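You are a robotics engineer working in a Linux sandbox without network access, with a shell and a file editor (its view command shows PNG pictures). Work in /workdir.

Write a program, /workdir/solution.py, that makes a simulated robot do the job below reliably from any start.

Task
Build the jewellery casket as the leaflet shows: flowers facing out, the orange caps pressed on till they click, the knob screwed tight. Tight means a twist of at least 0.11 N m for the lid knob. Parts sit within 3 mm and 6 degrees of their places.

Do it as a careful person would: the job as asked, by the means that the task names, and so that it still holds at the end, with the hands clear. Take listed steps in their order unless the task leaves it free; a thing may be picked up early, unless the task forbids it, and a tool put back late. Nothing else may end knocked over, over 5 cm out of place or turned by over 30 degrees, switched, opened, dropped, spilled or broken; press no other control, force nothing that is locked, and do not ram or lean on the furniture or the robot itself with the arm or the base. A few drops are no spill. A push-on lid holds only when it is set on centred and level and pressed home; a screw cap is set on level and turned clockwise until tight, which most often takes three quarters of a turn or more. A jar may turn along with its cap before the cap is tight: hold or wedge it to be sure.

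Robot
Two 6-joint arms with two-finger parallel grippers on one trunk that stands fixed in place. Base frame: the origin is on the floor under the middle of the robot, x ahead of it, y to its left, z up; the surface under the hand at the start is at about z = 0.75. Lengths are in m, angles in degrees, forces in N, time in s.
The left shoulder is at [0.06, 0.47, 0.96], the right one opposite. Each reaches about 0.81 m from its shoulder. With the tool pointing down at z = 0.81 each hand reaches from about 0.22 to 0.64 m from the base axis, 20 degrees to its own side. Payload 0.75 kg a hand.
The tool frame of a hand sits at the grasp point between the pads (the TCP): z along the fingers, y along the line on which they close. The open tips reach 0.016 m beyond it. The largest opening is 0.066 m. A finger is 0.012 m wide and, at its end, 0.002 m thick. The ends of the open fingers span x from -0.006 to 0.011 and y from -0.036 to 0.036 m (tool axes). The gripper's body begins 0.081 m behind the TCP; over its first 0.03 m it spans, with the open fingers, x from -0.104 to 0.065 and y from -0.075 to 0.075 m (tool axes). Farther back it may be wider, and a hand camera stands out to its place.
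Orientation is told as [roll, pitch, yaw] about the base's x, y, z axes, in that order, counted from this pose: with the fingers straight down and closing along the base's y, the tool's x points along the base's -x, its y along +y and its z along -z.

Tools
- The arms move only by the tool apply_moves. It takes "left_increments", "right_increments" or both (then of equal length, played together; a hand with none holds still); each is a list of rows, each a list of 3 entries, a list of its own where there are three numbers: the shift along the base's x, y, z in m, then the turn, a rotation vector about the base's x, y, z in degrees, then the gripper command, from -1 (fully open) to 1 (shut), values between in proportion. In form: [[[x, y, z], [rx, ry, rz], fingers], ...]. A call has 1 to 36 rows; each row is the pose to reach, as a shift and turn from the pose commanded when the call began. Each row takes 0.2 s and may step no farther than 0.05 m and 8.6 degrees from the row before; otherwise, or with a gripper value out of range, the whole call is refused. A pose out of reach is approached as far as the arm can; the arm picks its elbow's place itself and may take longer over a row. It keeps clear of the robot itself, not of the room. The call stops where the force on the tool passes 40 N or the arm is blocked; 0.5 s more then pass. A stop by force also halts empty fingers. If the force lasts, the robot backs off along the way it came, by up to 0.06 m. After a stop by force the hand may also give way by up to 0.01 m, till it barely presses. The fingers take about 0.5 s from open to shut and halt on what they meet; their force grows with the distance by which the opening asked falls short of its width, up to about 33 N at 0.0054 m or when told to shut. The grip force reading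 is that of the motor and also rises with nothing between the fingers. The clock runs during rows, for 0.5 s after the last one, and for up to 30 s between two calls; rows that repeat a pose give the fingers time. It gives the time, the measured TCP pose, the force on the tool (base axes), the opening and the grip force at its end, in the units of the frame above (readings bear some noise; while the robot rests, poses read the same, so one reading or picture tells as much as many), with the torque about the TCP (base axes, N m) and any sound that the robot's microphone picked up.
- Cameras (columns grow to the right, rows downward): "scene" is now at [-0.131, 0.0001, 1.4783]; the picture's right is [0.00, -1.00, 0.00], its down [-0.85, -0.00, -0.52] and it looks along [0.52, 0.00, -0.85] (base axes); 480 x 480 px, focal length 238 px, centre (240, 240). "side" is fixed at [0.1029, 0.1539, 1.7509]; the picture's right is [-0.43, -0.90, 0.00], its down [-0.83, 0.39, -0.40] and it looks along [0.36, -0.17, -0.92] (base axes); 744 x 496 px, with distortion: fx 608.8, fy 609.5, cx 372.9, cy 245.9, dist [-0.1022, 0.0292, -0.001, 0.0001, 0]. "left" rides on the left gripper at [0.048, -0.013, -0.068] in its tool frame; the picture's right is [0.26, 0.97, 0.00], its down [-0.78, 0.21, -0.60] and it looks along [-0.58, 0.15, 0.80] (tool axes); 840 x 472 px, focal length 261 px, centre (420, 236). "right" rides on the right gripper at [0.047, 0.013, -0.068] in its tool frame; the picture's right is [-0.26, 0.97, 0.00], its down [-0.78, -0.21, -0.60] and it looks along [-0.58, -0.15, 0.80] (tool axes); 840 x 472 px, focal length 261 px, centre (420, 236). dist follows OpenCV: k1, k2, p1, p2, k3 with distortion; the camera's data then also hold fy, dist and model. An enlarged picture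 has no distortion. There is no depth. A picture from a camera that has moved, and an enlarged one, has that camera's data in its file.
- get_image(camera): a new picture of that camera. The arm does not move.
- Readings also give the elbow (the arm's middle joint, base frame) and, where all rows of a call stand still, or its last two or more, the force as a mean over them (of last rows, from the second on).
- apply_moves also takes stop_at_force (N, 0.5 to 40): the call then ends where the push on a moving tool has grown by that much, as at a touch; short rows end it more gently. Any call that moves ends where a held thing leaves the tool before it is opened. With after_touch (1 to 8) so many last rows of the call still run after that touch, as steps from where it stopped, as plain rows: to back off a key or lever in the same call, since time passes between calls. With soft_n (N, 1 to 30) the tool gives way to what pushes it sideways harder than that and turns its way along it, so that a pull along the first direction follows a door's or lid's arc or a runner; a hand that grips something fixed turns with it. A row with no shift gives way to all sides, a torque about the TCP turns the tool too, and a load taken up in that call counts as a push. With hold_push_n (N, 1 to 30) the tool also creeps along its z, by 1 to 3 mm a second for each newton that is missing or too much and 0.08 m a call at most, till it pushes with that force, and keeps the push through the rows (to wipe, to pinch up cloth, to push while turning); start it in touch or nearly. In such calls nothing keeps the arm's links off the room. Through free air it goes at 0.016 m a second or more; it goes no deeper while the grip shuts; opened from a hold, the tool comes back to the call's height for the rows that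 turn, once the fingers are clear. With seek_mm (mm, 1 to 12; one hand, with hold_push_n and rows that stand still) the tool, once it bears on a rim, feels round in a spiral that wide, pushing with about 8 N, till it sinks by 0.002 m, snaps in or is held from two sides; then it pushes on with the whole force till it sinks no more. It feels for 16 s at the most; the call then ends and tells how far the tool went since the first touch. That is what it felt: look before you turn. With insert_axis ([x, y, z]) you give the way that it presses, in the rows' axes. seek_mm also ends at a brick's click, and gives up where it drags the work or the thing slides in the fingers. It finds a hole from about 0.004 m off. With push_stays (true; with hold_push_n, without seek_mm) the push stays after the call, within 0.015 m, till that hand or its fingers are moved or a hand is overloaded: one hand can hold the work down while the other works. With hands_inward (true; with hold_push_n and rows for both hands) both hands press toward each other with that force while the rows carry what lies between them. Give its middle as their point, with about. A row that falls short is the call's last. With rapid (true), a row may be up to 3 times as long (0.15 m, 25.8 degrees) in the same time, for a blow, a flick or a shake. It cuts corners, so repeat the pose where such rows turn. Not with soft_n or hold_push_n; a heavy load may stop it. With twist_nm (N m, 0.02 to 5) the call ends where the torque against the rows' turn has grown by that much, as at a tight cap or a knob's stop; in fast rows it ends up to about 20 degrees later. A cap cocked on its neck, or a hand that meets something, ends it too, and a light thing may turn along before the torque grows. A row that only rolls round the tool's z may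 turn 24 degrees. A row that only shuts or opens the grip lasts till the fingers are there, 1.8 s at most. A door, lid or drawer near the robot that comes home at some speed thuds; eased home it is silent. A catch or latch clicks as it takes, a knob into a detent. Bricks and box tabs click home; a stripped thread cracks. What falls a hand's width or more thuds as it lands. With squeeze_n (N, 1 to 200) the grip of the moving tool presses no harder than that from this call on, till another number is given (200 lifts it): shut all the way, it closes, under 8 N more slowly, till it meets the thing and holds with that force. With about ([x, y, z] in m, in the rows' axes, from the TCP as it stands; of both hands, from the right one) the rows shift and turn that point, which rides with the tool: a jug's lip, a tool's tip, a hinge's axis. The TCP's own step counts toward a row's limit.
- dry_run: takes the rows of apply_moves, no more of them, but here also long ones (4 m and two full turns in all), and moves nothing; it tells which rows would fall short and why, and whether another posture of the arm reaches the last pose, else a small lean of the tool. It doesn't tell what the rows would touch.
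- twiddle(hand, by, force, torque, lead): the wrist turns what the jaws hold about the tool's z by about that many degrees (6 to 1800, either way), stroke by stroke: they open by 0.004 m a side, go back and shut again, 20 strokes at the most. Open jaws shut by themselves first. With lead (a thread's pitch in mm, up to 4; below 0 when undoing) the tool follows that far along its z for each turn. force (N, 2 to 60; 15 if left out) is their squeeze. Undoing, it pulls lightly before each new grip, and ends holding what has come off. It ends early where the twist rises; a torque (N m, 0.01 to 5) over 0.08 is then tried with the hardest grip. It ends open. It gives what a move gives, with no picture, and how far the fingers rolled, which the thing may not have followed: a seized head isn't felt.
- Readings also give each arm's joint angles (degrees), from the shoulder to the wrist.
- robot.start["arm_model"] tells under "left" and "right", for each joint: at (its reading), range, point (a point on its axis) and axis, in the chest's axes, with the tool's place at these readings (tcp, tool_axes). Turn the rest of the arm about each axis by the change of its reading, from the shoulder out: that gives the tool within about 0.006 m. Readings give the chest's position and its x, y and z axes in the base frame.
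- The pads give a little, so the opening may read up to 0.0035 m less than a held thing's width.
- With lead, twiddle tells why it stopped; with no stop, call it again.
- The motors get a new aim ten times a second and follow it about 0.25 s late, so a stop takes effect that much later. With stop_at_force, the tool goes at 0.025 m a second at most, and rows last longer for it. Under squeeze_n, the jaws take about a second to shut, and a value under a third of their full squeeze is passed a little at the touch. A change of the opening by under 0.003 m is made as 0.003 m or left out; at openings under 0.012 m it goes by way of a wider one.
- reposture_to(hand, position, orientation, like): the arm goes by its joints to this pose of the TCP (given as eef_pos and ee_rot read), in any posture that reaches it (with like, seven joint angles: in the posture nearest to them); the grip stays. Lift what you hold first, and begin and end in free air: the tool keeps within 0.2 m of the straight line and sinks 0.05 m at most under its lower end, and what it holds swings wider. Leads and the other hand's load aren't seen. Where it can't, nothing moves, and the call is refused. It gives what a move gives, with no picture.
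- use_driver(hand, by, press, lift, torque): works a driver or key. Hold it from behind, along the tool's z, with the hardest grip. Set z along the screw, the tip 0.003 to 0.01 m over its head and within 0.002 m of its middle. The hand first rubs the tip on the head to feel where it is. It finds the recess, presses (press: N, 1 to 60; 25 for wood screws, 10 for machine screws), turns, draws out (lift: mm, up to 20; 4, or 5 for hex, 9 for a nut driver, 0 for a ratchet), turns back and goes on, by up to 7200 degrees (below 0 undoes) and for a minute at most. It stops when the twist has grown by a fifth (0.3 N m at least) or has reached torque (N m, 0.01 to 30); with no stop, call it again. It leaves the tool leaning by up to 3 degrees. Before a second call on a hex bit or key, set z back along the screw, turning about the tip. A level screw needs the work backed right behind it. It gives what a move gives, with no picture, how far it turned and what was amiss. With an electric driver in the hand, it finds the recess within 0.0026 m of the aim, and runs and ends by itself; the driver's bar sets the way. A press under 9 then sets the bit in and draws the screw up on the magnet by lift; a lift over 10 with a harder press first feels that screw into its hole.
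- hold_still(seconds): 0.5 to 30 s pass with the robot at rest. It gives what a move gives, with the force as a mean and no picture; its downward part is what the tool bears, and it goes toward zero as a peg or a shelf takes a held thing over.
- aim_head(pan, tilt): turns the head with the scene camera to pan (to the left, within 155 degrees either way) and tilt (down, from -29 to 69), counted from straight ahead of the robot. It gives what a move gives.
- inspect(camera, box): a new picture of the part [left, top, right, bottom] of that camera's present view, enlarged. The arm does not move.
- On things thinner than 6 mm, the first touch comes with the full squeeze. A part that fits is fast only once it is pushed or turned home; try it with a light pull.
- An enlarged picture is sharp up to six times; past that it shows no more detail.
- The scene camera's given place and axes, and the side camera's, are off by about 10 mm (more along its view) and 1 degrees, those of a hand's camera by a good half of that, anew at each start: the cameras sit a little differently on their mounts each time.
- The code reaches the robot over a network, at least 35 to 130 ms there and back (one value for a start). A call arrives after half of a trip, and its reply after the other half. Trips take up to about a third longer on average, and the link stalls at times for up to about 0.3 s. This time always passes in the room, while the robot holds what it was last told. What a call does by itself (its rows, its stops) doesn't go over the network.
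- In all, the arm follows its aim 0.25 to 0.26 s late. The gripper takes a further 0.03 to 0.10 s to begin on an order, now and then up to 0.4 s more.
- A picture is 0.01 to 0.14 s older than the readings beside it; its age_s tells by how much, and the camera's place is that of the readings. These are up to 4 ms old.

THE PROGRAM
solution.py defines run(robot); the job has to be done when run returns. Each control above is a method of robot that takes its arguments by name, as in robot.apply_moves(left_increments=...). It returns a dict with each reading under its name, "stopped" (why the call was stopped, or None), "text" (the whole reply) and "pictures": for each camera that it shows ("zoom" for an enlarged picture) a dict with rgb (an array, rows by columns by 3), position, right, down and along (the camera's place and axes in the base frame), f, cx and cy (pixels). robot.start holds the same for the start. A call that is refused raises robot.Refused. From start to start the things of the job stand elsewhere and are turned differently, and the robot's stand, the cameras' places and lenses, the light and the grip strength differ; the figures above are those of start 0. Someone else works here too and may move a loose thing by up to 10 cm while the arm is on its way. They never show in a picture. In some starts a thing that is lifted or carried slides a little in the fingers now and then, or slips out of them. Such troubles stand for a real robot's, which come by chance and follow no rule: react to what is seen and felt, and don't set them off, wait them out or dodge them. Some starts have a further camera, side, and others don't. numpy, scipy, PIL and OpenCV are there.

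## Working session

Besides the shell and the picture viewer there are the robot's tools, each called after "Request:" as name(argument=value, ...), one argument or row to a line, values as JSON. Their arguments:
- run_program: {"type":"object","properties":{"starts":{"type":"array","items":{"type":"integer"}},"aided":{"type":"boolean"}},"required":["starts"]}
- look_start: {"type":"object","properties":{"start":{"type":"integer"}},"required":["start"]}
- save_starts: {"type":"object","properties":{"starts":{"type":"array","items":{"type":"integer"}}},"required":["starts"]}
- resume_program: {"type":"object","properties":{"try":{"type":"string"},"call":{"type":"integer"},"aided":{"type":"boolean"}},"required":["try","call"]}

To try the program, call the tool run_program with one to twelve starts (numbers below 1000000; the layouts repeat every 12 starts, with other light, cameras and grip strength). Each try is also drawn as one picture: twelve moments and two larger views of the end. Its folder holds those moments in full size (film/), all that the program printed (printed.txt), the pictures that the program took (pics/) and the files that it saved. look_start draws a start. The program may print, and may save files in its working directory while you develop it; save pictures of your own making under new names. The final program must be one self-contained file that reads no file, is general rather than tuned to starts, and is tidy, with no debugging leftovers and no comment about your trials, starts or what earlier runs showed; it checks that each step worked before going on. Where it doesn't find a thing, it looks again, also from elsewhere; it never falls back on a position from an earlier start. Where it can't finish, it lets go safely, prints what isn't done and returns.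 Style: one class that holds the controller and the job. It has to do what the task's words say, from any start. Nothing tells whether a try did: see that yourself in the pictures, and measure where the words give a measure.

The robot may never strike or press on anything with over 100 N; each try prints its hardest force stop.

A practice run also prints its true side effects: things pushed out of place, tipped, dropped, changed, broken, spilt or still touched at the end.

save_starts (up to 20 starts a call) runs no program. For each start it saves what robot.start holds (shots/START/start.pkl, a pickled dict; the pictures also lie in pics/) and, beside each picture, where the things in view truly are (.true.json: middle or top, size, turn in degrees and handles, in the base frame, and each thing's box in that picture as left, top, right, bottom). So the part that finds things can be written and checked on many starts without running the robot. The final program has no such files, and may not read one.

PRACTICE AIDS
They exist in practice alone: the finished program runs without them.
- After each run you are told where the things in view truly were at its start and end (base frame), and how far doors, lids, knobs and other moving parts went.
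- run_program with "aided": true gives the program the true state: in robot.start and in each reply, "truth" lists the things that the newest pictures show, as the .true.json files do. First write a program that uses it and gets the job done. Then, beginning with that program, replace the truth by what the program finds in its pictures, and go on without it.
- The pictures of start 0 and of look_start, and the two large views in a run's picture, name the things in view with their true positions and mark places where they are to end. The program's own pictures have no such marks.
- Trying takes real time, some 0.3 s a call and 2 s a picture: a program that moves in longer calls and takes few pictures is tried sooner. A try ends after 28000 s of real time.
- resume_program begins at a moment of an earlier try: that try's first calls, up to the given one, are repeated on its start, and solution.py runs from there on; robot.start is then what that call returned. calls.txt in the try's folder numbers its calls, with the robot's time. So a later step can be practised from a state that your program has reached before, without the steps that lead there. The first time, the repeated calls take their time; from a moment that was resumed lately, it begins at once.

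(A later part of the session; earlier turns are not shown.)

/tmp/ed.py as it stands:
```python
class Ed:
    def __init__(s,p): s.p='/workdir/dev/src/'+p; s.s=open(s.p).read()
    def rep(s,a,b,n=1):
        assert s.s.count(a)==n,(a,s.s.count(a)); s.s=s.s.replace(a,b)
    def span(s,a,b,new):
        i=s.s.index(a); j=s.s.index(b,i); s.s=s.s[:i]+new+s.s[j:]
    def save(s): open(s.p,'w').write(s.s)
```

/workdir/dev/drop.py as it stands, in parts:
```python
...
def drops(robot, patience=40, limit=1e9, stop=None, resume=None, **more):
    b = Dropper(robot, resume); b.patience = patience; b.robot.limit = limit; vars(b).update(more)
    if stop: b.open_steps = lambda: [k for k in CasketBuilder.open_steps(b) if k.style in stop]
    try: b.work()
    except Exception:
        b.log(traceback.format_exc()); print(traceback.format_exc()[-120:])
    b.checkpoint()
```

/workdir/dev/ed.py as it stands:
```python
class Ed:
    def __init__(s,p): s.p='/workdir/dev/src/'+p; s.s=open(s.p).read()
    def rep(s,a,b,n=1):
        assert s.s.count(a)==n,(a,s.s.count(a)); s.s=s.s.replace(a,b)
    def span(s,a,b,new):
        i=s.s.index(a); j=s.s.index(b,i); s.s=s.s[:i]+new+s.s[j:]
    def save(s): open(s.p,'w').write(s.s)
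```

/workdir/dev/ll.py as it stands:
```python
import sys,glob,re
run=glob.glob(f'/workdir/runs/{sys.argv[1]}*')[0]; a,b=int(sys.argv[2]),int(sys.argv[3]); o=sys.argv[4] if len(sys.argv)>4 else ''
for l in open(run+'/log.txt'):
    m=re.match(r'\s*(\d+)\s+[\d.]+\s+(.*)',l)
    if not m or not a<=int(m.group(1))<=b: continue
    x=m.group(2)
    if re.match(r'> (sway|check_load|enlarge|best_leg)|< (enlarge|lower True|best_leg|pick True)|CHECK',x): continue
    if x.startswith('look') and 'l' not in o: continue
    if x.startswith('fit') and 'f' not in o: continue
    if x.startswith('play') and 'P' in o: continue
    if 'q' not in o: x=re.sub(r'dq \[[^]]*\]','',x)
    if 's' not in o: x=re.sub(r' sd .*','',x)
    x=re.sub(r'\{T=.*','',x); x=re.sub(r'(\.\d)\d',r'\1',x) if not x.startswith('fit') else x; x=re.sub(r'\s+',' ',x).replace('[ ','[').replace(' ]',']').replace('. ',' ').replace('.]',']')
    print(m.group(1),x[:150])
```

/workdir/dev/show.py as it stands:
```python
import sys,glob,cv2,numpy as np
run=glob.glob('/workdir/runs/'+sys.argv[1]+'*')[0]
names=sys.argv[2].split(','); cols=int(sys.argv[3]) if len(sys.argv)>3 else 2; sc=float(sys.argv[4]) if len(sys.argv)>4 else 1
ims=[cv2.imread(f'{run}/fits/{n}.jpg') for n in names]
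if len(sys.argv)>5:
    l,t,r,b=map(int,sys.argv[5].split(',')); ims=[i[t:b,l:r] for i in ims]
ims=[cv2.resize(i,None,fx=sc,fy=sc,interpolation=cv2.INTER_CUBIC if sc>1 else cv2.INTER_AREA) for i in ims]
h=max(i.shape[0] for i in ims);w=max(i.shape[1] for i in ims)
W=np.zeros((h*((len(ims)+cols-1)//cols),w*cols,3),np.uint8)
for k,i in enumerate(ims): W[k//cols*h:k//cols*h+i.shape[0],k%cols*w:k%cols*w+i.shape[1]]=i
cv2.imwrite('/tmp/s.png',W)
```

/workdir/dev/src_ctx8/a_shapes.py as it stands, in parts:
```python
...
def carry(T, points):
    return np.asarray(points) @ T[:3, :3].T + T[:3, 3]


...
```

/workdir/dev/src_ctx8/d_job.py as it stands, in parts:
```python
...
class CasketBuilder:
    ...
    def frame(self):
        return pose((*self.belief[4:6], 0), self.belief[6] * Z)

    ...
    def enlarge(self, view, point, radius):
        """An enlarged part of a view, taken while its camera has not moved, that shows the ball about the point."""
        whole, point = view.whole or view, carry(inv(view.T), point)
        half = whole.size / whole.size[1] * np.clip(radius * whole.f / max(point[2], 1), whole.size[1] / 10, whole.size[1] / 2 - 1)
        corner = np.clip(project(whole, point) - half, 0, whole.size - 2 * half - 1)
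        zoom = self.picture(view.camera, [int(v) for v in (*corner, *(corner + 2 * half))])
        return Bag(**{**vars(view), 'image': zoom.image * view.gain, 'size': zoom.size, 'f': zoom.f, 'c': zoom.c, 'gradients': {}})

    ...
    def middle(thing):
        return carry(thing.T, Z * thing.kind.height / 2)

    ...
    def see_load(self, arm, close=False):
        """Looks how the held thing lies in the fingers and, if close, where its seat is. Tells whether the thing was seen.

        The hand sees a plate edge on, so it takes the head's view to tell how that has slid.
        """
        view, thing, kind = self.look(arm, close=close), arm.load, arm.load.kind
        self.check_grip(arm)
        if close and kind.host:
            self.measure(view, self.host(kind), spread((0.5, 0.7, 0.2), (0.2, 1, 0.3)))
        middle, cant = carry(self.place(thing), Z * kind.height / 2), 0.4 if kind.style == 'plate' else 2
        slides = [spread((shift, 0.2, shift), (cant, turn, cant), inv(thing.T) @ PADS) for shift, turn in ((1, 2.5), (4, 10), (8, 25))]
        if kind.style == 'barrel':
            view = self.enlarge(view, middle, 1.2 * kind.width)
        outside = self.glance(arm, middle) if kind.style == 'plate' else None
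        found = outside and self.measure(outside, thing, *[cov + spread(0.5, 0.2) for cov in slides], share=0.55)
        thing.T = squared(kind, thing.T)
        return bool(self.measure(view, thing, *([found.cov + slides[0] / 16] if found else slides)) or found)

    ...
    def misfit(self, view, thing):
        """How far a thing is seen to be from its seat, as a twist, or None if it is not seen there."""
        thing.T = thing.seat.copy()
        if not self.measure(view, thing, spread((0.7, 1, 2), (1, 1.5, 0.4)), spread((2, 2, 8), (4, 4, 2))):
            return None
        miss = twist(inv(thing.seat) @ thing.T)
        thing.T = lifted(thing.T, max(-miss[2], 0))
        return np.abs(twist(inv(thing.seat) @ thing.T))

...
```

View /tmp/s.png

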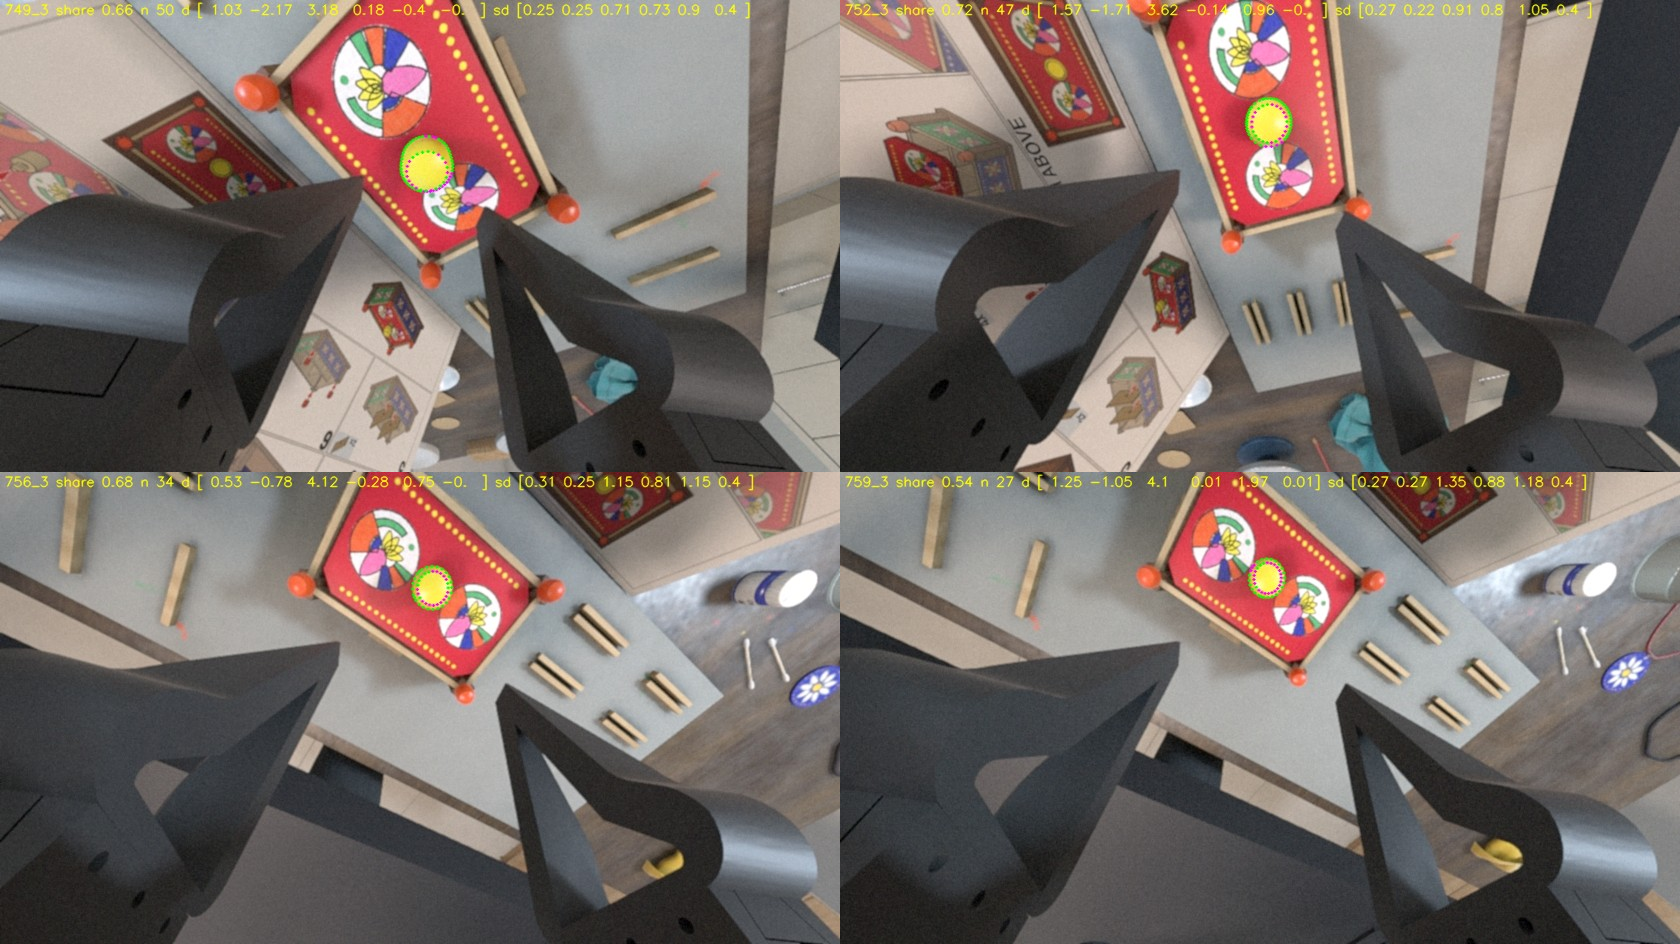

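```bash
cd /workdir/runs; for d in 025_start*; do echo -n "${d: -2}: "; grep "< turn" $d/log.txt | sed 's/.*,//; s/\]//' | tail -14 | tr '\n' ' '; echo; done; for d in 025_start*; do echo -n "${d: -2}: "; grep -A3 "> misfit view cap" $d/log.txt | grep "< misfit" | sed 's/.*misfit \[//' | awk '{printf "%s ",$3}'; grep -c "> tamp" $d/log.txt; done
```

```text
60: 0.00 -0.08 0.01 -0.06 -0.03 -0.06 -0.03 -0.11 -0.05 -0.08 0.05 0.11 0.16 0.29 
61: 0.00 -0.01 0.09 0.09 0.05 -0.01 0.01 0.07 0.02 0.16 0.14 0.19 0.17 0.33 
62: 0.03 0.04 0.04 0.01 0.01 0.02 0.14 0.14 0.18 0.20 0.21 0.21 0.24 0.30 
63: 0.10 0.05 0.00 -0.02 0.04 0.04 0.07 0.08 0.04 0.03 0.11 0.22 0.18 0.27 
64: 0.01 0.05 -0.01 0.01 -0.06 -0.04 0.04 0.11 0.16 0.15 0.21 0.21 0.17 0.25 
65: -0.00 0.01 0.02 0.05 0.06 -0.02 0.17 0.06 0.19 0.21 0.22 0.18 0.23 0.21 
66: 0.11 0.12 0.05 0.05 0.03 0.12 0.19 0.15 0.21 0.23 0.20 0.19 0.19 0.31 
67: 0.07 0.05 0.01 0.02 0.03 0.08 0.08 0.04 -0.01 0.03 0.11 0.19 0.20 0.35 
68: -0.01 -0.01 -0.00 0.06 0.06 0.01 -0.04 0.00 0.04 0.00 0.01 0.10 0.11 0.43 
69: 0.02 -0.01 -0.01 0.06 0.00 -0.04 -0.04 -0.05 0.11 0.17 0.18 0.20 0.17 0.30 
70: 0.04 0.03 0.02 0.00 -0.03 0.03 0.03 0.03 0.02 0.03 -0.01 0.10 0.11 0.31 
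71: -0.04 0.01 0.10 0.00 -0.02 0.02 -0.05 0.06 0.06 -0.04 0.07 0.00 0.01 0.28 
60: 1.06 1.57 0.31 1.78 0
61: 0.36 1.04 1.58 1.67 0
62: 0.27 1.05 0.08 0.46 0
63: 0.86 1.76 1.52 2.09 0
64: 0.7 1.08 0.85 0.9 0
65: 0.63 1.01 0.95 1.48 0
66: 0. 0.4 0.74 0. 0. 2.09 1
67: 0.86 0. 0. 0. 1.69 0.96 1
68: 0.65 0.53 0. 0. 0
69: 0. 1.35 3.01 1.24 2.24 0
70: 0.91 1.18 0.56 0.84 0.35 0
71: 1.89 5.04 1.74 0.99 1.62 0
```

```bash
cd /workdir/dev; python3 ll.py 025_start60 445 457 f l | cut -c1-190; echo; python3 ll.py 025_start69 598 606 f l | cut -c1-190; echo; python3 ll.py 025_start71 72 83 f l | cut -c1-190
```

```text
446 fit1 share 0.82 n 578 d [-0.29 0.09 0.37 0.03 -0.02 0.03]
446 head True
446 fit2 share 0.00 n 0 d [0 -0 0 0 -0 0]
446 fit3 share 0.00 n 0 d [0 -0 0 0 -0 0]
446 fit4 share 0.00 n 0 d [0 -0 0 0 -0 0]
446 fit5 share 0.77 n 84 d [0.53 -0.41 0 -0.22 -0.5 0.75]
446 < see_load True
446 > line_up left T[-0.5 -25.0 31 -0 0 90.3] [[0 0 0]] 2 [0.3,0.3]
447 play 4 at [-0.1 -25.5 32.7] miss [0.4 -0.4 -0.3] [-0.0 -0.0 -0.1] F [-8 10 0] gap 3.8
448 play 4 at [-1.2 -23.0 27.6] miss [-0.7 2 -5.4] [0.3 0.1 -0.2] F [7 -8 -2] gap 3.8
449 play 5 at [-0.9 -25.0 34.9] miss [-0.3 0.0 1.9] [0.1 -0.0 -0.0] F [1 0 -4] gap 3.8
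449 > lower left T[-0.5 -25.0 26 -0 0 90.3] 
450 play 4 at [-0.8 -24.1 30.5] miss [-0.2 0.9 -2.4] [-0.0 0.3 -0.0] F [0 0 0] gap 3.8
451 play 4 at [-0.0 -24.8 29.1] miss [0.5 0.2 0.6] [-0.1 -0.0 0.1] F [-2 3 2] gap 3.8
452 play 4 at [-0.6 -24.3 25.6] miss [-0.1 0.7 -1.5] [0.2 0.1 -0.0] F [-7 9 1] gap 3.8
452 > see_load left True
454 fit1 share 0.81 n 954 d [0.22 0.17 0.07 0.02 -0.01 -0.06]
454 fit2 share 0.46 n 153 d [0.07 -0.04 0.04 0 0.01 0.08]
454 fit3 share 0.94 n 161 d [-0.07 0.31 -0.09 -0.04 -0.16 -0]
456 fit1 share 0.78 n 549 d [-0.36 0.14 0.29 -0.03 -0.04 -0.03]
456 head True
456 fit2 share 0.00 n 0 d [0 0 0 -0 -0 -0]
456 fit3 share 0.00 n 0 d [0 0 0 -0 -0 -0]
456 fit4 share 0.00 n 0 d [0 0 0 -0 -0 -0]
456 fit5 share 0.44 n 28 d [0.33 -1.17 0.41 -0.87 -0.37 0.37]
456 fit6 share 0.28 n 27 d [0.05 7.03 3.75 18.57 -0.12 -0]
456 fit7 share 0.23 n 11 d [-0.39 -36.14 24.64 -13.6 0.39 0.18]
456 < see_load False
456 SETBACK Setback the short divider is not seen in the hand
456 > withdraw left
456 > raise_load left
457 play 12 at [-1.1 -25.8 97.0] miss [-0.2 -0.4 0.8] [-0.1 -0.1 -0.0] F [-0 0 -5] gap 3.8
457 > set_down left T[-105 -95 0 0 0 60]

598 play 3 at [-187.9 -161.1 27.7] miss [-0.0 -0.0 -0.2] [-0.0 0.0 -0.1] F [2 -1 2] gap 29.6
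598 > settle left T[-187.9 -161.0 19.9 88.2 114.9 -32.0] speed=4
599 play 3 at [-188.6 -161.3 21.0] miss [-0.6 -0.2 1.0] [-0.1 0.2 -0.3] F [-4 8 3] gap 29.6
600 > raise_load left
601 play 5 at [-185.2 -167.3 28.9] miss [0.3 -0.1 1.7] [-0.1 -0.1 -0.0] F [6 -10 -3] gap 14.9
601 > press_on left T[50 75 61 -0 0 15]
601 > set_on left T[50 75 61 -0 0 15]
602 play 20 at [48.6 74.5 86.4] miss [-1 -0.4 -0.5] [0.0 -0.0 -0.3] F [-1 0 1] gap 14.9
602 > see_load left True
604 fit1 share 0.84 n 553 d [0.06 -0.93 -0.36 0.07 -0.12 0.03]
604 fit2 share 0.62 n 131 d [0.04 -0.16 0.01 0 0.01 -0.09]
605 fit1 share 0.41 n 103 d [0.21 -0.9 1.2 -0.63 -0.44 0.18]
605 fit2 share 0.42 n 104 d [0.31 -1.06 1.17 -0.79 -0.6 0.11]
605 fit3 share 0.42 n 104 d [0.32 -1.07 1.17 -0.8 -0.61 0.11]
605 < see_load False
605 SETBACK Setback the cap is not seen in the hand
605 > withdraw left
605 > raise_load left
606 play 5 at [48.1 76.0 115.3] miss [-0.6 0.0 1.3] [0.0 0.1 -0.2] F [-0 -1 -4] gap 14.9
606 > set_down left T[-135 -60 0 0 0 60]

72 fit1 share 0.87 n 398 d [-0.13 -0 0.14 -0.02 -0.05 -0.03]
72 fit2 share 0.88 n 216 d [0.03 0.16 0.16 -0.04 0.02 0.02]
73 play 3 at [70.3 249.8 58.7] miss [0.5 -0.6 -0.1] [-0.1 0.0 -0.2] F [1 -1 2] gap 18.6
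73 > settle left T[69.8 250.4 50.8 119.3 119.2 -15.8] speed=4
74 play 3 at [70.8 249.6 51.6] miss [1 -0.7 0.7] [-0.1 -0.0 -0.1] F [2 -1 2] gap 18.6
75 play 2 at [69.6 251.2 49.6] miss [-0.1 0.8 -1.2] [0.1 0.0 -0.0] F [5 -2 -3] gap 18.6
76 > raise_load left
77 play 5 at [70.4 224.4 28.9] miss [0.7 -0.8 0.5] [-0.0 -0.0 -0.1] F [-2 -0 -5] gap 3.9
77 > slide_in left T[-50 -0 10 -0 0 -0]
78 play 19 at [-49.2 -0.1 87.4] miss [0.6 1.1 0.1] [0.1 -0.0 0.0] F [-8 8 -1] gap 3.9
78 > see_load left True
80 fit1 share 0.73 n 346 d [0.86 -0.24 0.87 -0.03 -0.04 0.18]
80 fit2 share 0.67 n 217 d [0.03 -0.01 0.01 0.01 0.02 0.05]
82 fit1 share 0.81 n 926 d [0.95 -0.43 -0.42 0.03 -0.03 0.07]
82 head True
82 fit2 share 0.99 n 140 d [-2.38 6.32 -13.66 6.49 0.05 0.18]
82 fit3 share 0.53 n 109 d [-0.4 0.91 -0.14 0.48 0.05 -0.07]
82 < see_load True
82 SETBACK Setback the long panel has slid too far in the fingers
82 > withdraw left
82 > raise_load left
83 play 5 at [-49.4 4.6 101.4] miss [1.0 -1.7 0.8] [-0.1 -0.1 -0.0] F [2 -2 -3] gap 3.9
83 > set_down left T[-135 -95 0 0 0 30]
```

```bash
cd /workdir/dev; python3 show.py 025_start69 605_1 1 1.0; cp /tmp/s.png /tmp/a.png; python3 show.py 025_start60 454_1,456_5 2 1.0; python3 -c "
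import cv2,numpy as np
a=cv2.imread('/tmp/a.png');b=cv2.imread('/tmp/s.png');print(a.shape,b.shape)
a=cv2.resize(a,(840,int(a.shape[0]*840/a.shape[1])));b=b[:,840:]
h=max(a.shape[0],b.shape[0]);o=np.zeros((h,1680,3),np.uint8);o[:a.shape[0],:840]=a;o[:b.shape[0],840:840+b.shape[1]]=b;cv2.imwrite('/tmp/s.png',o)"
```

```text
(472, 840, 3) (472, 1680, 3)
```

View /tmp/s.png

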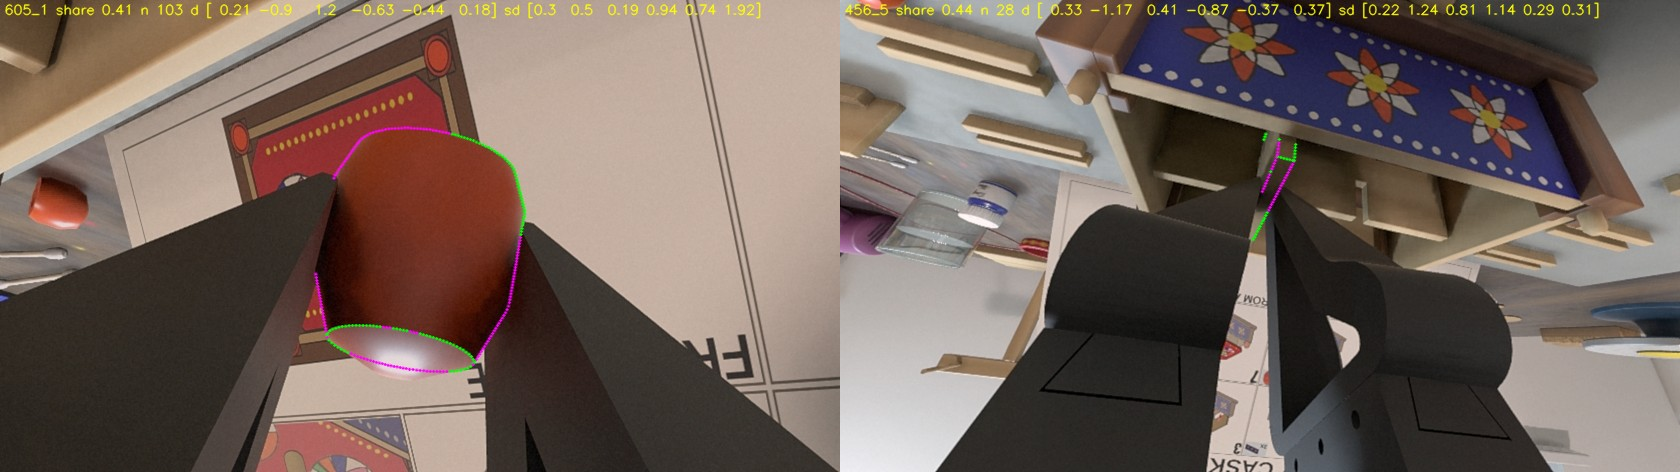

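```bash
cd /workdir/dev; python3 ll.py 025_start69 168 192 f | cut -c1-170 | head -60; echo; python3 ll.py 025_start69 494 502 f | cut -c1-170
```

```text
169 fit1 share 0.82 n 351 d [-2.39 -1.76 -1.6 -0.25 0.5 -0.02]
169 fit2 share 0.38 n 57 d [1.01 -4.46 -0.02 0.01 0.09 -2.32]
169 > sight_plate view short panel short panel
170 fit1 share 0.65 n 152 d [-0.51 6.3 0.17 -0.01 0.11 0.16]
170 fit2 share 0.42 n 96 d [-0.36 -6.34 0.19 -0 1.02 0.03]
171 fit1 share 0.23 n 69 d [-2.27 0 0.03 0.01 0.21 1.54]
171 fit2 share 0.01 n 5 d [-0.79 -1.64 -0 0 -0 -0.86]
172 fit1 share 0.24 n 69 d [2.52 1.14 0.47 1.05 5.16 6.57]
172 fit2 share 0.03 n 8 d [-1.73 -7.68 0.35 4.57 -6.6 -5.95]
173 fit1 share 0.23 n 64 d [0.98 1.59 -0.3 1.22 -3.41 6.07]
173 fit2 share 0.03 n 8 d [0.8 -12.97 2.36 4.62 -2.58 -3.73]
174 fit1 share 0.01 n 2 d [-0.1 1.14 4.16 5 1.05 -0.38]
174 fit2 share 0.02 n 5 d [0.55 -0.82 2.42 -1.77 -1.01 0.11]
174 < sight_plate [T[9.4 -175.7 0.1 -0.0 0.1 0.1]]
175 play 3 at [9.3 -182.7 74.1] miss [-0.2 -0.9 0.6] [-0.0 -0.2 0.3] F [2 2 3] gap 29.0
177 fit1 share 0.82 n 246 d [0.29 -0.12 -0.04 -0 0.02 -0.08]
177 fit2 share 0.42 n 81 d [0.04 0.48 0.53 -0.03 -0.05 0.12]
177 > lose short panel
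177 SETBACK Setback the short panel is not where it was
177 > withdraw left
177 > withdraw right
178 play 5 at [9.8 -183.3 119.1] miss [0.8 -0.5 0.4] [-0.1 -0.0 0.0] F [-1 -1 -4] gap 29.0
178 > survey
179 play 25 at [-297.5 -549.8 283.6] miss [1.2 -0.5 -0.1] [0.1 0.1 -0.0] F [5 -2 2] gap 29.0
179 > overview
182 fit1 share 0.73 n 800 d [9.71 17.18 -5.22 -0.01 0.41 0.99]
182 < overview view
182 fit2 share 0.70 n 86 d [-0.23 -1.63 1.46 0.61 5.16 -0.12]
182 > sight_plate view short panel
183 fit1 share 0.96 n 74 d [0.38 -1.06 0.15 0.05 -0.8 0.04]
183 fit2 share 1.00 n 77 d [-0.3 1.02 0.18 -0.03 0.62 0.02]
184 fit1 share 1.00 n 77 d [13.45 0.22 -0.33 -0.04 0.66 1.63]
184 fit2 share 0.99 n 75 d [-13.29 -0.22 -0.43 0.03 -0.82 1.73]
185 fit1 share 1.00 n 83 d [-13.98 -1.47 1.63 0.73 14.22 3.52]
185 fit2 share 0.61 n 47 d [18.31 1.12 -1.94 -1.64 -22.78 3.88]
186 fit1 share 0.63 n 55 d [3.5 -0.35 -8.76 -4.01 -8.45 5.42]
186 fit2 share 0.97 n 73 d [-13.37 0.79 -1.68 5.08 18.95 7.43]
187 fit1 share 0.66 n 48 d [1.87 -1.85 8.03 0.13 -1.03 -0]
187 fit2 share 0.48 n 46 d [8.88 -4.18 15.5 0.41 -15.53 -0.05]
187 < sight_plate <9>
187 > fit_part short panel
187 > pick {thing=short panel arm=right grip=T[0 -6.0 49.4 -122.0 -122.0 -10.6] to=T[-165 -60 0 0 -0 -150] drop=0 cost=4.4 girth=5 seat=None}
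188 play 25 at [8.9 -182.2 93.9] miss [-1.0 -0.8 -0.5] [-0.2 -0.0 0.1] F [-8 -4 -0] gap 65.9
188 > locate right short panel
190 fit1 share 0.83 n 320 d [-0.24 0.1 0.16 0.04 0.06 -0]
190 fit2 share 0.81 n 128 d [-0.37 0.01 0.14 -0.01 0.25 0.27]
191 play 3 at [9.5 -182.6 72.2] miss [-0.3 -1.2 -1.3] [-0.1 0.0 0.0] F [1 2 3] gap 29.0

494 play 32 at [-300.3 556.5 281.9] miss [1.1 2.1 0.3] [0.3 -0.0 0.1] F [5 2 2] gap 18.9
495 play 25 at [70.8 -318.9 92.2] miss [0.8 0.1 0.1] [0.1 -0.2 -0.2] F [-12 -1 -0] gap 65.9
495 > locate right short divider
497 fit1 share 0.70 n 294 d [-0.51 -0.7 -1.59 -0.08 0.11 -0]
497 fit2 share 0.35 n 51 d [-0.36 0.04 -0.03 0.01 -2.45 -0.62]
497 > sight_plate view short divider short divider
498 fit1 share 0.45 n 141 d [1.24 -0.68 -0.06 0 -0.6 -0.63]
499 fit1 share 0.75 n 78 d [0.16 -10.87 -5.14 -28.95 12.61 -19.76]
499 fit2 share 0.31 n 43 d [10.61 2.83 -7.34 -4.94 -14.51 -2.99]
500 fit1 share 0.54 n 117 d [-6.15 -8.47 -1.13 2.01 7.46 -3.2]
501 fit1 share 0.10 n 18 d [0.02 -0.02 -0.12 -0 -0.06 0]
501 fit2 share 0.10 n 19 d [0.01 -0.2 -0.13 -0.57 -0.05 0.02]
501 < sight_plate []
501 > lose short divider
501 SETBACK Setback the short divider is not where it was
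501 > withdraw left
501 > withdraw right
502 play 5 at [72.2 -318.1 139.2] miss [0.8 0.1 0.6] [-0.0 -0.0 -0.1] F [-0 -0 -4] gap 65.9
502 > survey
```

```bash
cd /workdir/dev; python3 show.py 025_start69 169_2,177_2,497_2,498_1 2 1.0
```

```text
(no output)
```

```bash
cd /workdir/dev; cat src/c_vision.py
```

```text
# Fitting solids to a picture. Here poses and solids are in the camera's axes.

def project(view, points):
    return points[..., :2] / np.maximum(points[..., 2:], 1) * view.f + view.c


def rays(view, pixels):
    return np.c_[(pixels - view.c) / view.f, np.ones(len(pixels))]


def lattice(view, step):
    return np.stack(np.meshgrid(*(np.arange(step // 2, n, step) for n in view.size)), -1).reshape(-1, 2)


def cast(view, solids, pixels):
    """Depth, solid, face and expected colour of what lies at each pixel."""
    ray = rays(view, pixels)
    depth, which, face = np.full(len(ray), np.inf), np.full(len(ray), -1), np.zeros(len(ray), int)
    colour = np.tile(np.array(GREY, float), (len(ray), 1))
    for k, s in enumerate(solids):
        near = np.arange(len(ray))
        if s.corners[:, 2].min() > 1:
            uv = project(view, s.corners)
            near = np.flatnonzero(((pixels >= uv.min(0)) & (pixels <= uv.max(0))).all(1))
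        if not len(near):
            continue
        slope = ray[near] @ s.normals.T + 1e-12
        t = s.offsets / slope
        entries = np.where(slope < 0, t, -np.inf)
        entry = entries.max(1)
        hit = (entry < np.where(slope > 0, t, np.inf).min(1)) & (entry > 0) & (entry < depth[near])
        at, f = near[hit], entries[hit].argmax(1)
        depth[at], which[at], face[at] = entry[hit], k, f
        colour[at] = s.colours[f] * (0.65 + 0.35 * (s.normals[f] @ view.up)[:, None])
    return depth, which, face, colour


def subset(marks, keep):
    return Bag(**{name: values[keep] for name, values in vars(marks).items()})


def outline(view, solids, others, spacing):
    """Marks on the edges that the solids should show, with the step in colour expected across each.

    Between faces of one colour either side may be the brighter one.
    """
    def joined(value):
        return np.concatenate([value(k, s) for k, s in enumerate(solids)])

    e = Bag(ends=joined(lambda k, s: s.corners[s.edges[:, :2]]), front=joined(lambda k, s: s.offsets[s.edges[:, 2:]] < 0),
            faces=joined(lambda k, s: s.edges[:, 2:]), outward=joined(lambda k, s: s.normals[s.edges[:, 2:]].sum(1)),
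            traits=joined(lambda k, s: np.tile([k, s.doubt, s.bevel, s.smooth], (len(s.edges), 1))),
            soft=joined(lambda k, s: s.smooth & (s.edges[:, 2:].max(1) < len(s.offsets) - 2)))
    e.edge = np.arange(len(e.ends))
    e = subset(e, e.front.any(1) & ~(e.front.all(1) & e.soft) & (e.ends[:, :, 2].max(1) > 13))
    for i in (0, 1):
        a, b = e.ends[:, i], e.ends[:, 1 - i]
        a += (b - a) * (np.maximum(12 - a[:, 2], 0) / np.maximum(b[:, 2] - a[:, 2], 1))[:, None]
    uv = project(view, e.ends)
    e.length = np.linalg.norm(uv[:, 1] - uv[:, 0], axis=1)
    e.normals = unit((uv[:, 1] - uv[:, 0])[:, ::-1] * [-1, 1])
    e = subset(e, (e.length > np.where(e.traits[:, 3], 0.5, 4)) & (uv.max(1) > 0).all(1) & (uv.min(1) < view.size).all(1))
    counts = np.clip(e.length / spacing, 1, 400).astype(int)
    m = subset(e, np.repeat(np.arange(len(counts)), counts))
    share = (np.arange(counts.sum()) - np.repeat(counts.cumsum() - counts, counts) + 0.5) / np.repeat(counts, counts)
    a, b = m.ends[:, 0], m.ends[:, 1]
    m.points = a + (b - a) * (share * a[:, 2] / (share * a[:, 2] + (1 - share) * b[:, 2]))[:, None]
    m = subset(m, ((project(view, m.points) > 3) & (project(view, m.points) < view.size - 4)).all(1))
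    uv, depth = project(view, m.points), m.points[:, 2]
    solid, m.doubt, bevel, m.smooth = m.traits.T
    found = cast(view, solids + others, np.vstack([uv - 1.2 * m.normals, uv + 1.2 * m.normals]))
    depths, which, face, colour = (np.array(np.split(values, 2)) for values in found)
    own = (which == solid) & ((face == m.faces[:, 0]) | (face == m.faces[:, 1]) | (m.smooth > 0))
    step = (colour[1] - colour[0]) @ OPPONENT.T
    apart = (np.linalg.norm(step, axis=1) > 5) | (own.all(0) & (face[0] != face[1])) | (depths.max(0) > depth + 4 + 6 * depth / view.f)
    m.either = (np.abs(unit(colour[1]) - unit(colour[0])).max(1) < 1e-6) & (np.ptp(colour[0], axis=1) > 5) & apart
    step[m.either] = 0.22 * colour[:, m.either].max(0) @ OPPONENT.T
    m.strength, m.step = np.linalg.norm(step, axis=1), unit(step)
    m.run = np.where(m.smooth, -20 * solid - 10 + np.arctan2(*m.normals.T) // 0.5, m.edge)
    m.sides = which[0] + 199 * which[1] + 0.5 * m.soft
    grazing = np.cross(m.ends[:, 0], m.ends[:, 1])
    out = np.where(m.front.all(1)[:, None], m.outward, grazing * np.sign((grazing * m.outward).sum(1))[:, None])
    m.points = m.points + (unit(out) - 2 * m.outward / (m.outward ** 2).sum(1)[:, None]) * bevel[:, None]
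    return subset(m, own.any(0) & (own | (depths > depth - 2 - 6 * depth / view.f)).all(0) & (m.strength > 5))


def balance(view, solids):
    """Sets the picture's colours so that the board looks as grey as it is."""
    pixels = lattice(view, 16)
    _, which, _, colour = cast(view, solids, pixels)
    seen = view.image[tuple(pixels[(which >= 0) & (np.abs(colour - GREY).max(1) < 1)].T[::-1])]
    seen = seen[(seen.min(1) > 0.6 * seen.max(1)) & (seen.max(1) > 60)]
    view.gain = (GREY / np.median(seen, 0)).astype(np.float32) if len(seen) > 10 else 1
    view.image, view.gradients = view.image * view.gain, {}


def sample(view, points):
    """The picture's colours at the points."""
    return cv2.remap(view.image, project(view, points)[None].astype(np.float32), None, cv2.INTER_LINEAR)[0]


def tinted(colours, tint):
    """Which colours have the tint: a hue, how far from it they may lie, and their least saturation."""
    hue, saturation, value = cv2.split(cv2.cvtColor(np.float32(colours / 255), cv2.COLOR_RGB2HSV))
    return (np.abs((hue - tint[0] + 180) % 360 - 180) < tint[1]) & (saturation > tint[2]) & (value > 0.13)


def cover(view, solids, margin=0):
    """The mask of the pixels that the solids cover."""
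    mask = np.zeros(view.size[::-1], np.uint8)
    for s in solids:
        if s.corners[:, 2].max() > 5:
            uv = project(view, np.maximum(s.corners, [-np.inf, -np.inf, 5]))
            cv2.fillConvexPoly(mask, cv2.convexHull(uv.round().astype(np.int32)), 1)
    return cv2.dilate(mask, np.ones((2 * margin + 1,) * 2)) > 0


def patches(mask, bridge):
    """The convex outlines of the mask's patches, with gaps of so many pixels bridged."""
    closed = cv2.morphologyEx(mask.astype(np.uint8), cv2.MORPH_CLOSE, np.ones((bridge + 1, bridge + 1)))
    contours = cv2.findContours(closed, cv2.RETR_EXTERNAL, cv2.CHAIN_APPROX_NONE)[0]
    return [cv2.convexHull(c)[:, 0].astype(np.float32) for c in contours if cv2.contourArea(c) > 8]


def adapt(view, marks, width):
    """Blends the expected steps with those that the picture shows along each run of marks, as light and shade vary."""
    uv = project(view, marks.points)[:, None] + np.array([[-width], [width]]) * marks.normals[:, None]
    colours = cv2.remap(view.image, uv.astype(np.float32), None, cv2.INTER_LINEAR) @ OPPONENT.T
    _, group = np.unique(np.c_[marks.run, marks.sides], axis=0, return_inverse=True)
    step = marks.step * marks.strength[:, None]
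    sums = np.array([(colours[:, 1] - colours[:, 0])[group == g].sum(0) for g in range(group.max() + 1)])[group]
    step[marks.either & ((sums * step).sum(1) < 0)] *= -1
    step = 0.35 * step + 0.65 * (sums + step) / (np.bincount(group)[group, None] + 1)
    marks.strength, marks.step = np.maximum(np.linalg.norm(step, axis=1), 10), unit(step)


def response(view, marks, pixels, blur):
    """How much of the step in colour at each pixel (marks by places by 2) is the expected one, and how much is not."""
    if blur not in view.gradients:
        soft = cv2.GaussianBlur(view.image @ OPPONENT.T, (0, 0), blur)
        view.gradients[blur] = [cv2.Sobel(soft, cv2.CV_32F, *d, ksize=1) * (1.25 * blur) for d in ((1, 0), (0, 1))]
    gx, gy = (cv2.remap(g, pixels.astype(np.float32), None, cv2.INTER_LINEAR) for g in view.gradients[blur])
    wanted = (marks.normals[:, :, None] * marks.step[:, None]).astype(np.float32)
    good = (gx @ wanted[:, 0, :, None] + gy @ wanted[:, 1, :, None])[..., 0]
    good[marks.either] = np.abs(good[marks.either])
    return good, np.sqrt(np.maximum(np.einsum('nkc,nkc->nk', gx, gx) + np.einsum('nkc,nkc->nk', gy, gy) - good ** 2, 0))


def flow(view, points, T):
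    """The shift in pixels of the points for each twist of the body at T."""
    x, y, z = points.T
    lens = np.zeros((len(z), 2, 3))
    lens[:, 0, 0] = lens[:, 1, 1] = view.f / z
    lens[:, 0, 2], lens[:, 1, 2] = -view.f * x / z ** 2, -view.f * y / z ** 2
    shift = lens @ T[:3, :3]
    return np.concatenate([shift, np.radians(np.cross(carry(inv(T), points)[:, None], shift))], 2)


def search(view, marks, T, cov, rng):
    """Searches the spread cov about T for the pose whose edges best meet the picture's."""
    marks = subset(marks, rng.permutation(len(marks.points))[:350])
    uv, J = project(view, marks.points), flow(view, marks.points, T)
    mean, now, weight = np.zeros(6), cov, inv(cov)
    for _ in range(9):
        reach = np.sqrt(np.median(np.einsum('nai,ij,naj->n', J, now, J)) / 2)
        if reach < 2:
            break
        blur = min((1.5, 2.5, 4, 6), key=lambda b: abs(b - reach / 3))
        tries = mean + rng.standard_normal((700, 6)) @ np.linalg.cholesky(now).T * 1.2
        good, wrong = response(view, marks, uv[:, None] + (J @ tries.T).transpose(0, 2, 1), blur)
        score = np.clip((good - 0.5 * wrong) / (0.5 * marks.strength[:, None]), 0, 1).mean(0)
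        best = tries[np.argsort(0.001 * ((tries @ weight) * tries).sum(1) - score)[:30]]
        share = np.linspace(1, 0.1, 30) ** 2
        mean = share @ best / share.sum()
        now = np.cov(best.T, aweights=share) + 0.1 * now
    return T @ untwist(mean)


def match(view, marks, reach, blur):
    """The three likeliest offsets across each mark at which the picture shows the expected step, and their merits."""
    steps = np.linspace(-reach, reach, 2 * int(np.ceil(2 * reach / blur)) + 1)
    good, wrong = response(view, marks, project(view, marks.points)[:, None] + steps[:, None] * marks.normals[:, None], blur)
    a, b, c = good[:, :-2], good[:, 1:-1], good[:, 2:]
    peak = (b > a) & (b >= c) & (b > 0.15 * marks.strength[:, None] + 1) & (b > 0.8 * wrong[:, 1:-1])
    offsets = steps[1:-1] + (steps[1] - steps[0]) * 0.5 * (a - c) / np.minimum(a - 2 * b + c, -1e-6)
    merit = np.where(peak, np.minimum(b / (0.6 * marks.strength[:, None]), 1), 0)
    order = np.argsort(-np.where(peak, b, 0), 1)[:, :3]
    return np.take_along_axis(offsets, order, 1), np.take_along_axis(merit, order, 1)


def fit(view, solids, T0, cov, others, rng, spacing=6):
    """The pose of a body that is expected at T0 with spread cov; share is the part of its edges that was found."""
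    weight, T, scale = inv(cov), T0, max(1.0, view.f / 520)
    for stage in (None, (10, 1.5, 4), (5, 1.5, 2), (3.5, 1.0, 1.2)):
        marks = outline(view, moved(solids, T), others, spacing)
        if len(marks.points) < 8:
            return Bag(T=T0, cov=cov, share=0, count=0, marks=marks)
        if stage is None:
            T = search(view, marks, T, cov, rng)
            continue
        reach, blur, width = stage
        if reach < 6:
            adapt(view, marks, 1.5 * blur * scale)
        offsets, merit = match(view, marks, reach * scale, round(blur * scale ** 0.7, 1))
        J = np.einsum('na,nai->ni', marks.normals, flow(view, marks.points, T))
        doubt = marks.doubt * view.f / marks.points[:, 2]
        _, group, count = np.unique(marks.run, return_inverse=True, return_counts=True)
        variance = 0.5 ** 2 + count[group] * (0.15 ** 2 + doubt ** 2)
        drift, step = twist(inv(T0) @ T), np.zeros(6)
        for slack in (2, 1.5, 1.2, 1, 1, 1):
            miss = offsets - (J @ step)[:, None]
            trust = merit / (1 + miss ** 2 / ((slack * width) ** 2 * scale / 2 + doubt[:, None] ** 2)) ** 2
            best = np.arange(len(J)), trust.argmax(1)
            w = trust[best] / variance
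            known = J.T @ (J * w[:, None]) + weight
            step = np.linalg.solve(known, J.T @ (w * offsets[best]) - weight @ drift)
        T = T @ untwist(step)
    marks.trust, marks.offset, marks.shift = trust[best], offsets[best], J @ step
    return Bag(T=T, cov=inv(known), share=(marks.trust > 0.2).mean(), count=(marks.trust > 0.2).sum(), marks=marks)
```

View /tmp/s.png

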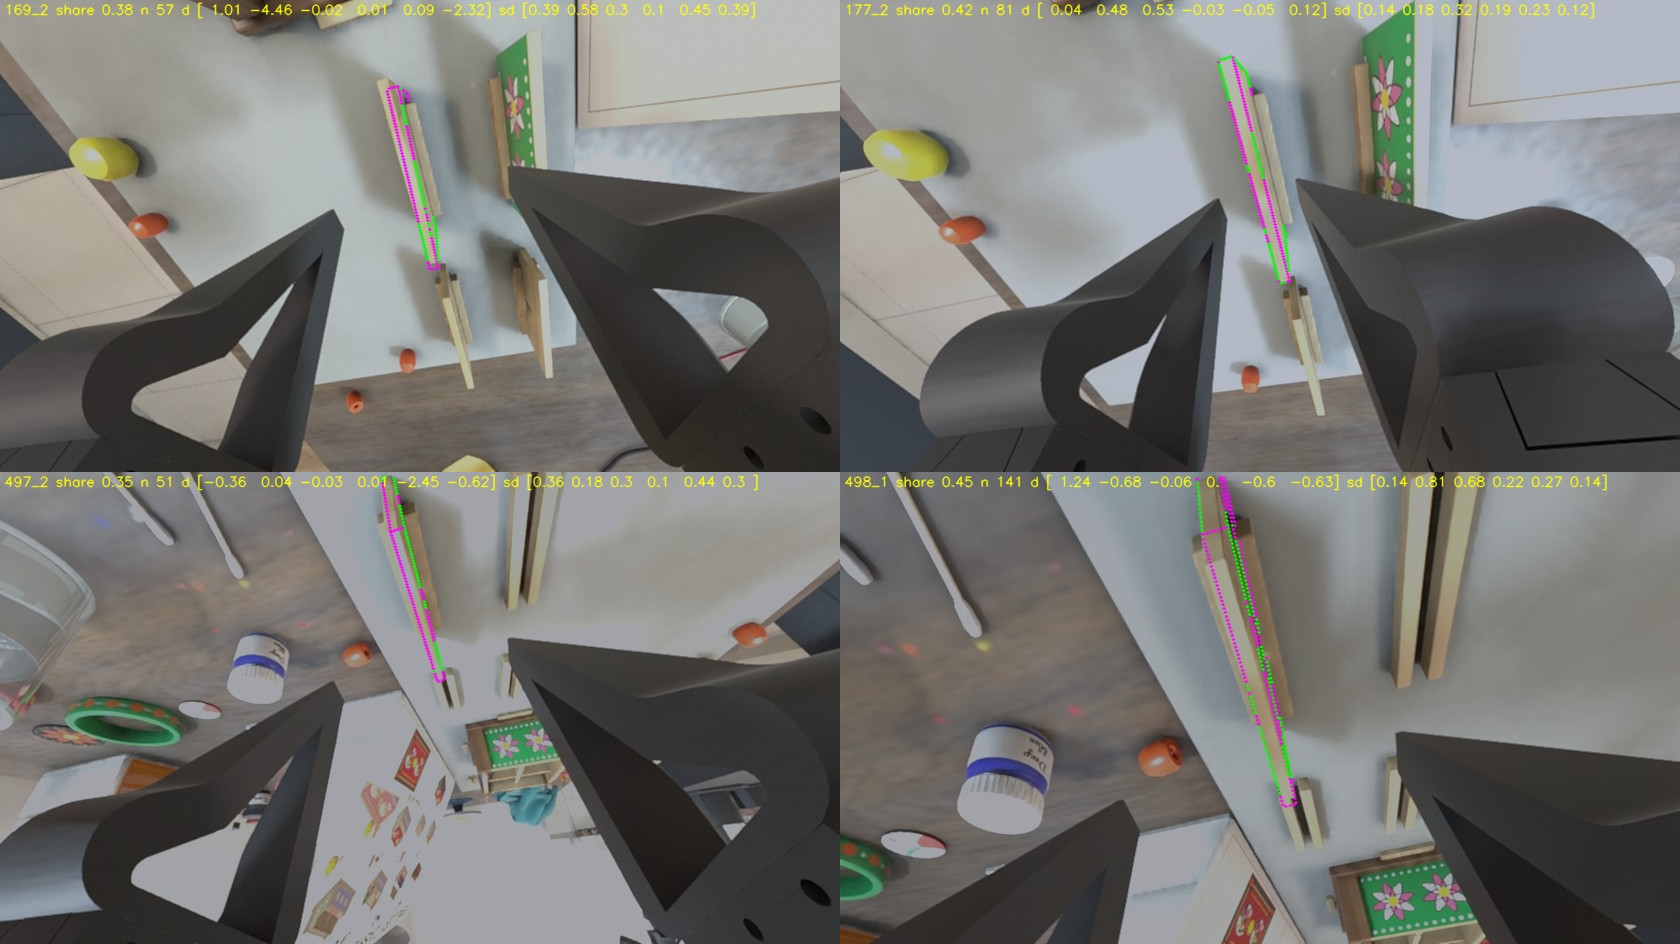

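```bash
cd /workdir/dev; cat > /tmp/e2.py <<'EOF'
import sys; sys.path.insert(0,'/workdir/dev')
from ed import Ed
e=Ed('d_job.py')
e.rep("*([found.cov + slides[0] / 16] if found else slides)) or found)","*([found.cov + slides[0] / 16] if found else slides), share=0.36) or found)")
e.rep("""        thing.T = thing.seat.copy()
""","""        thing.T = thing.seat.copy()
        if thing.kind.style == 'barrel':
            view = self.enlarge(view, carry(self.frame(), self.middle(thing)), 1.5 * thing.kind.width)
""")
e.save()
EOF
python3 /tmp/e2.py; python3 build.py; cd ..; cat > solution.py <<'EOF'
import sys; sys.path.insert(0,'/workdir/dev')
from drop import *
def run(robot): drops(robot, limit=2600, chance={'plate':.1,'barrel':.45,'lid':.7})
EOF
```

```text
(no output)
```

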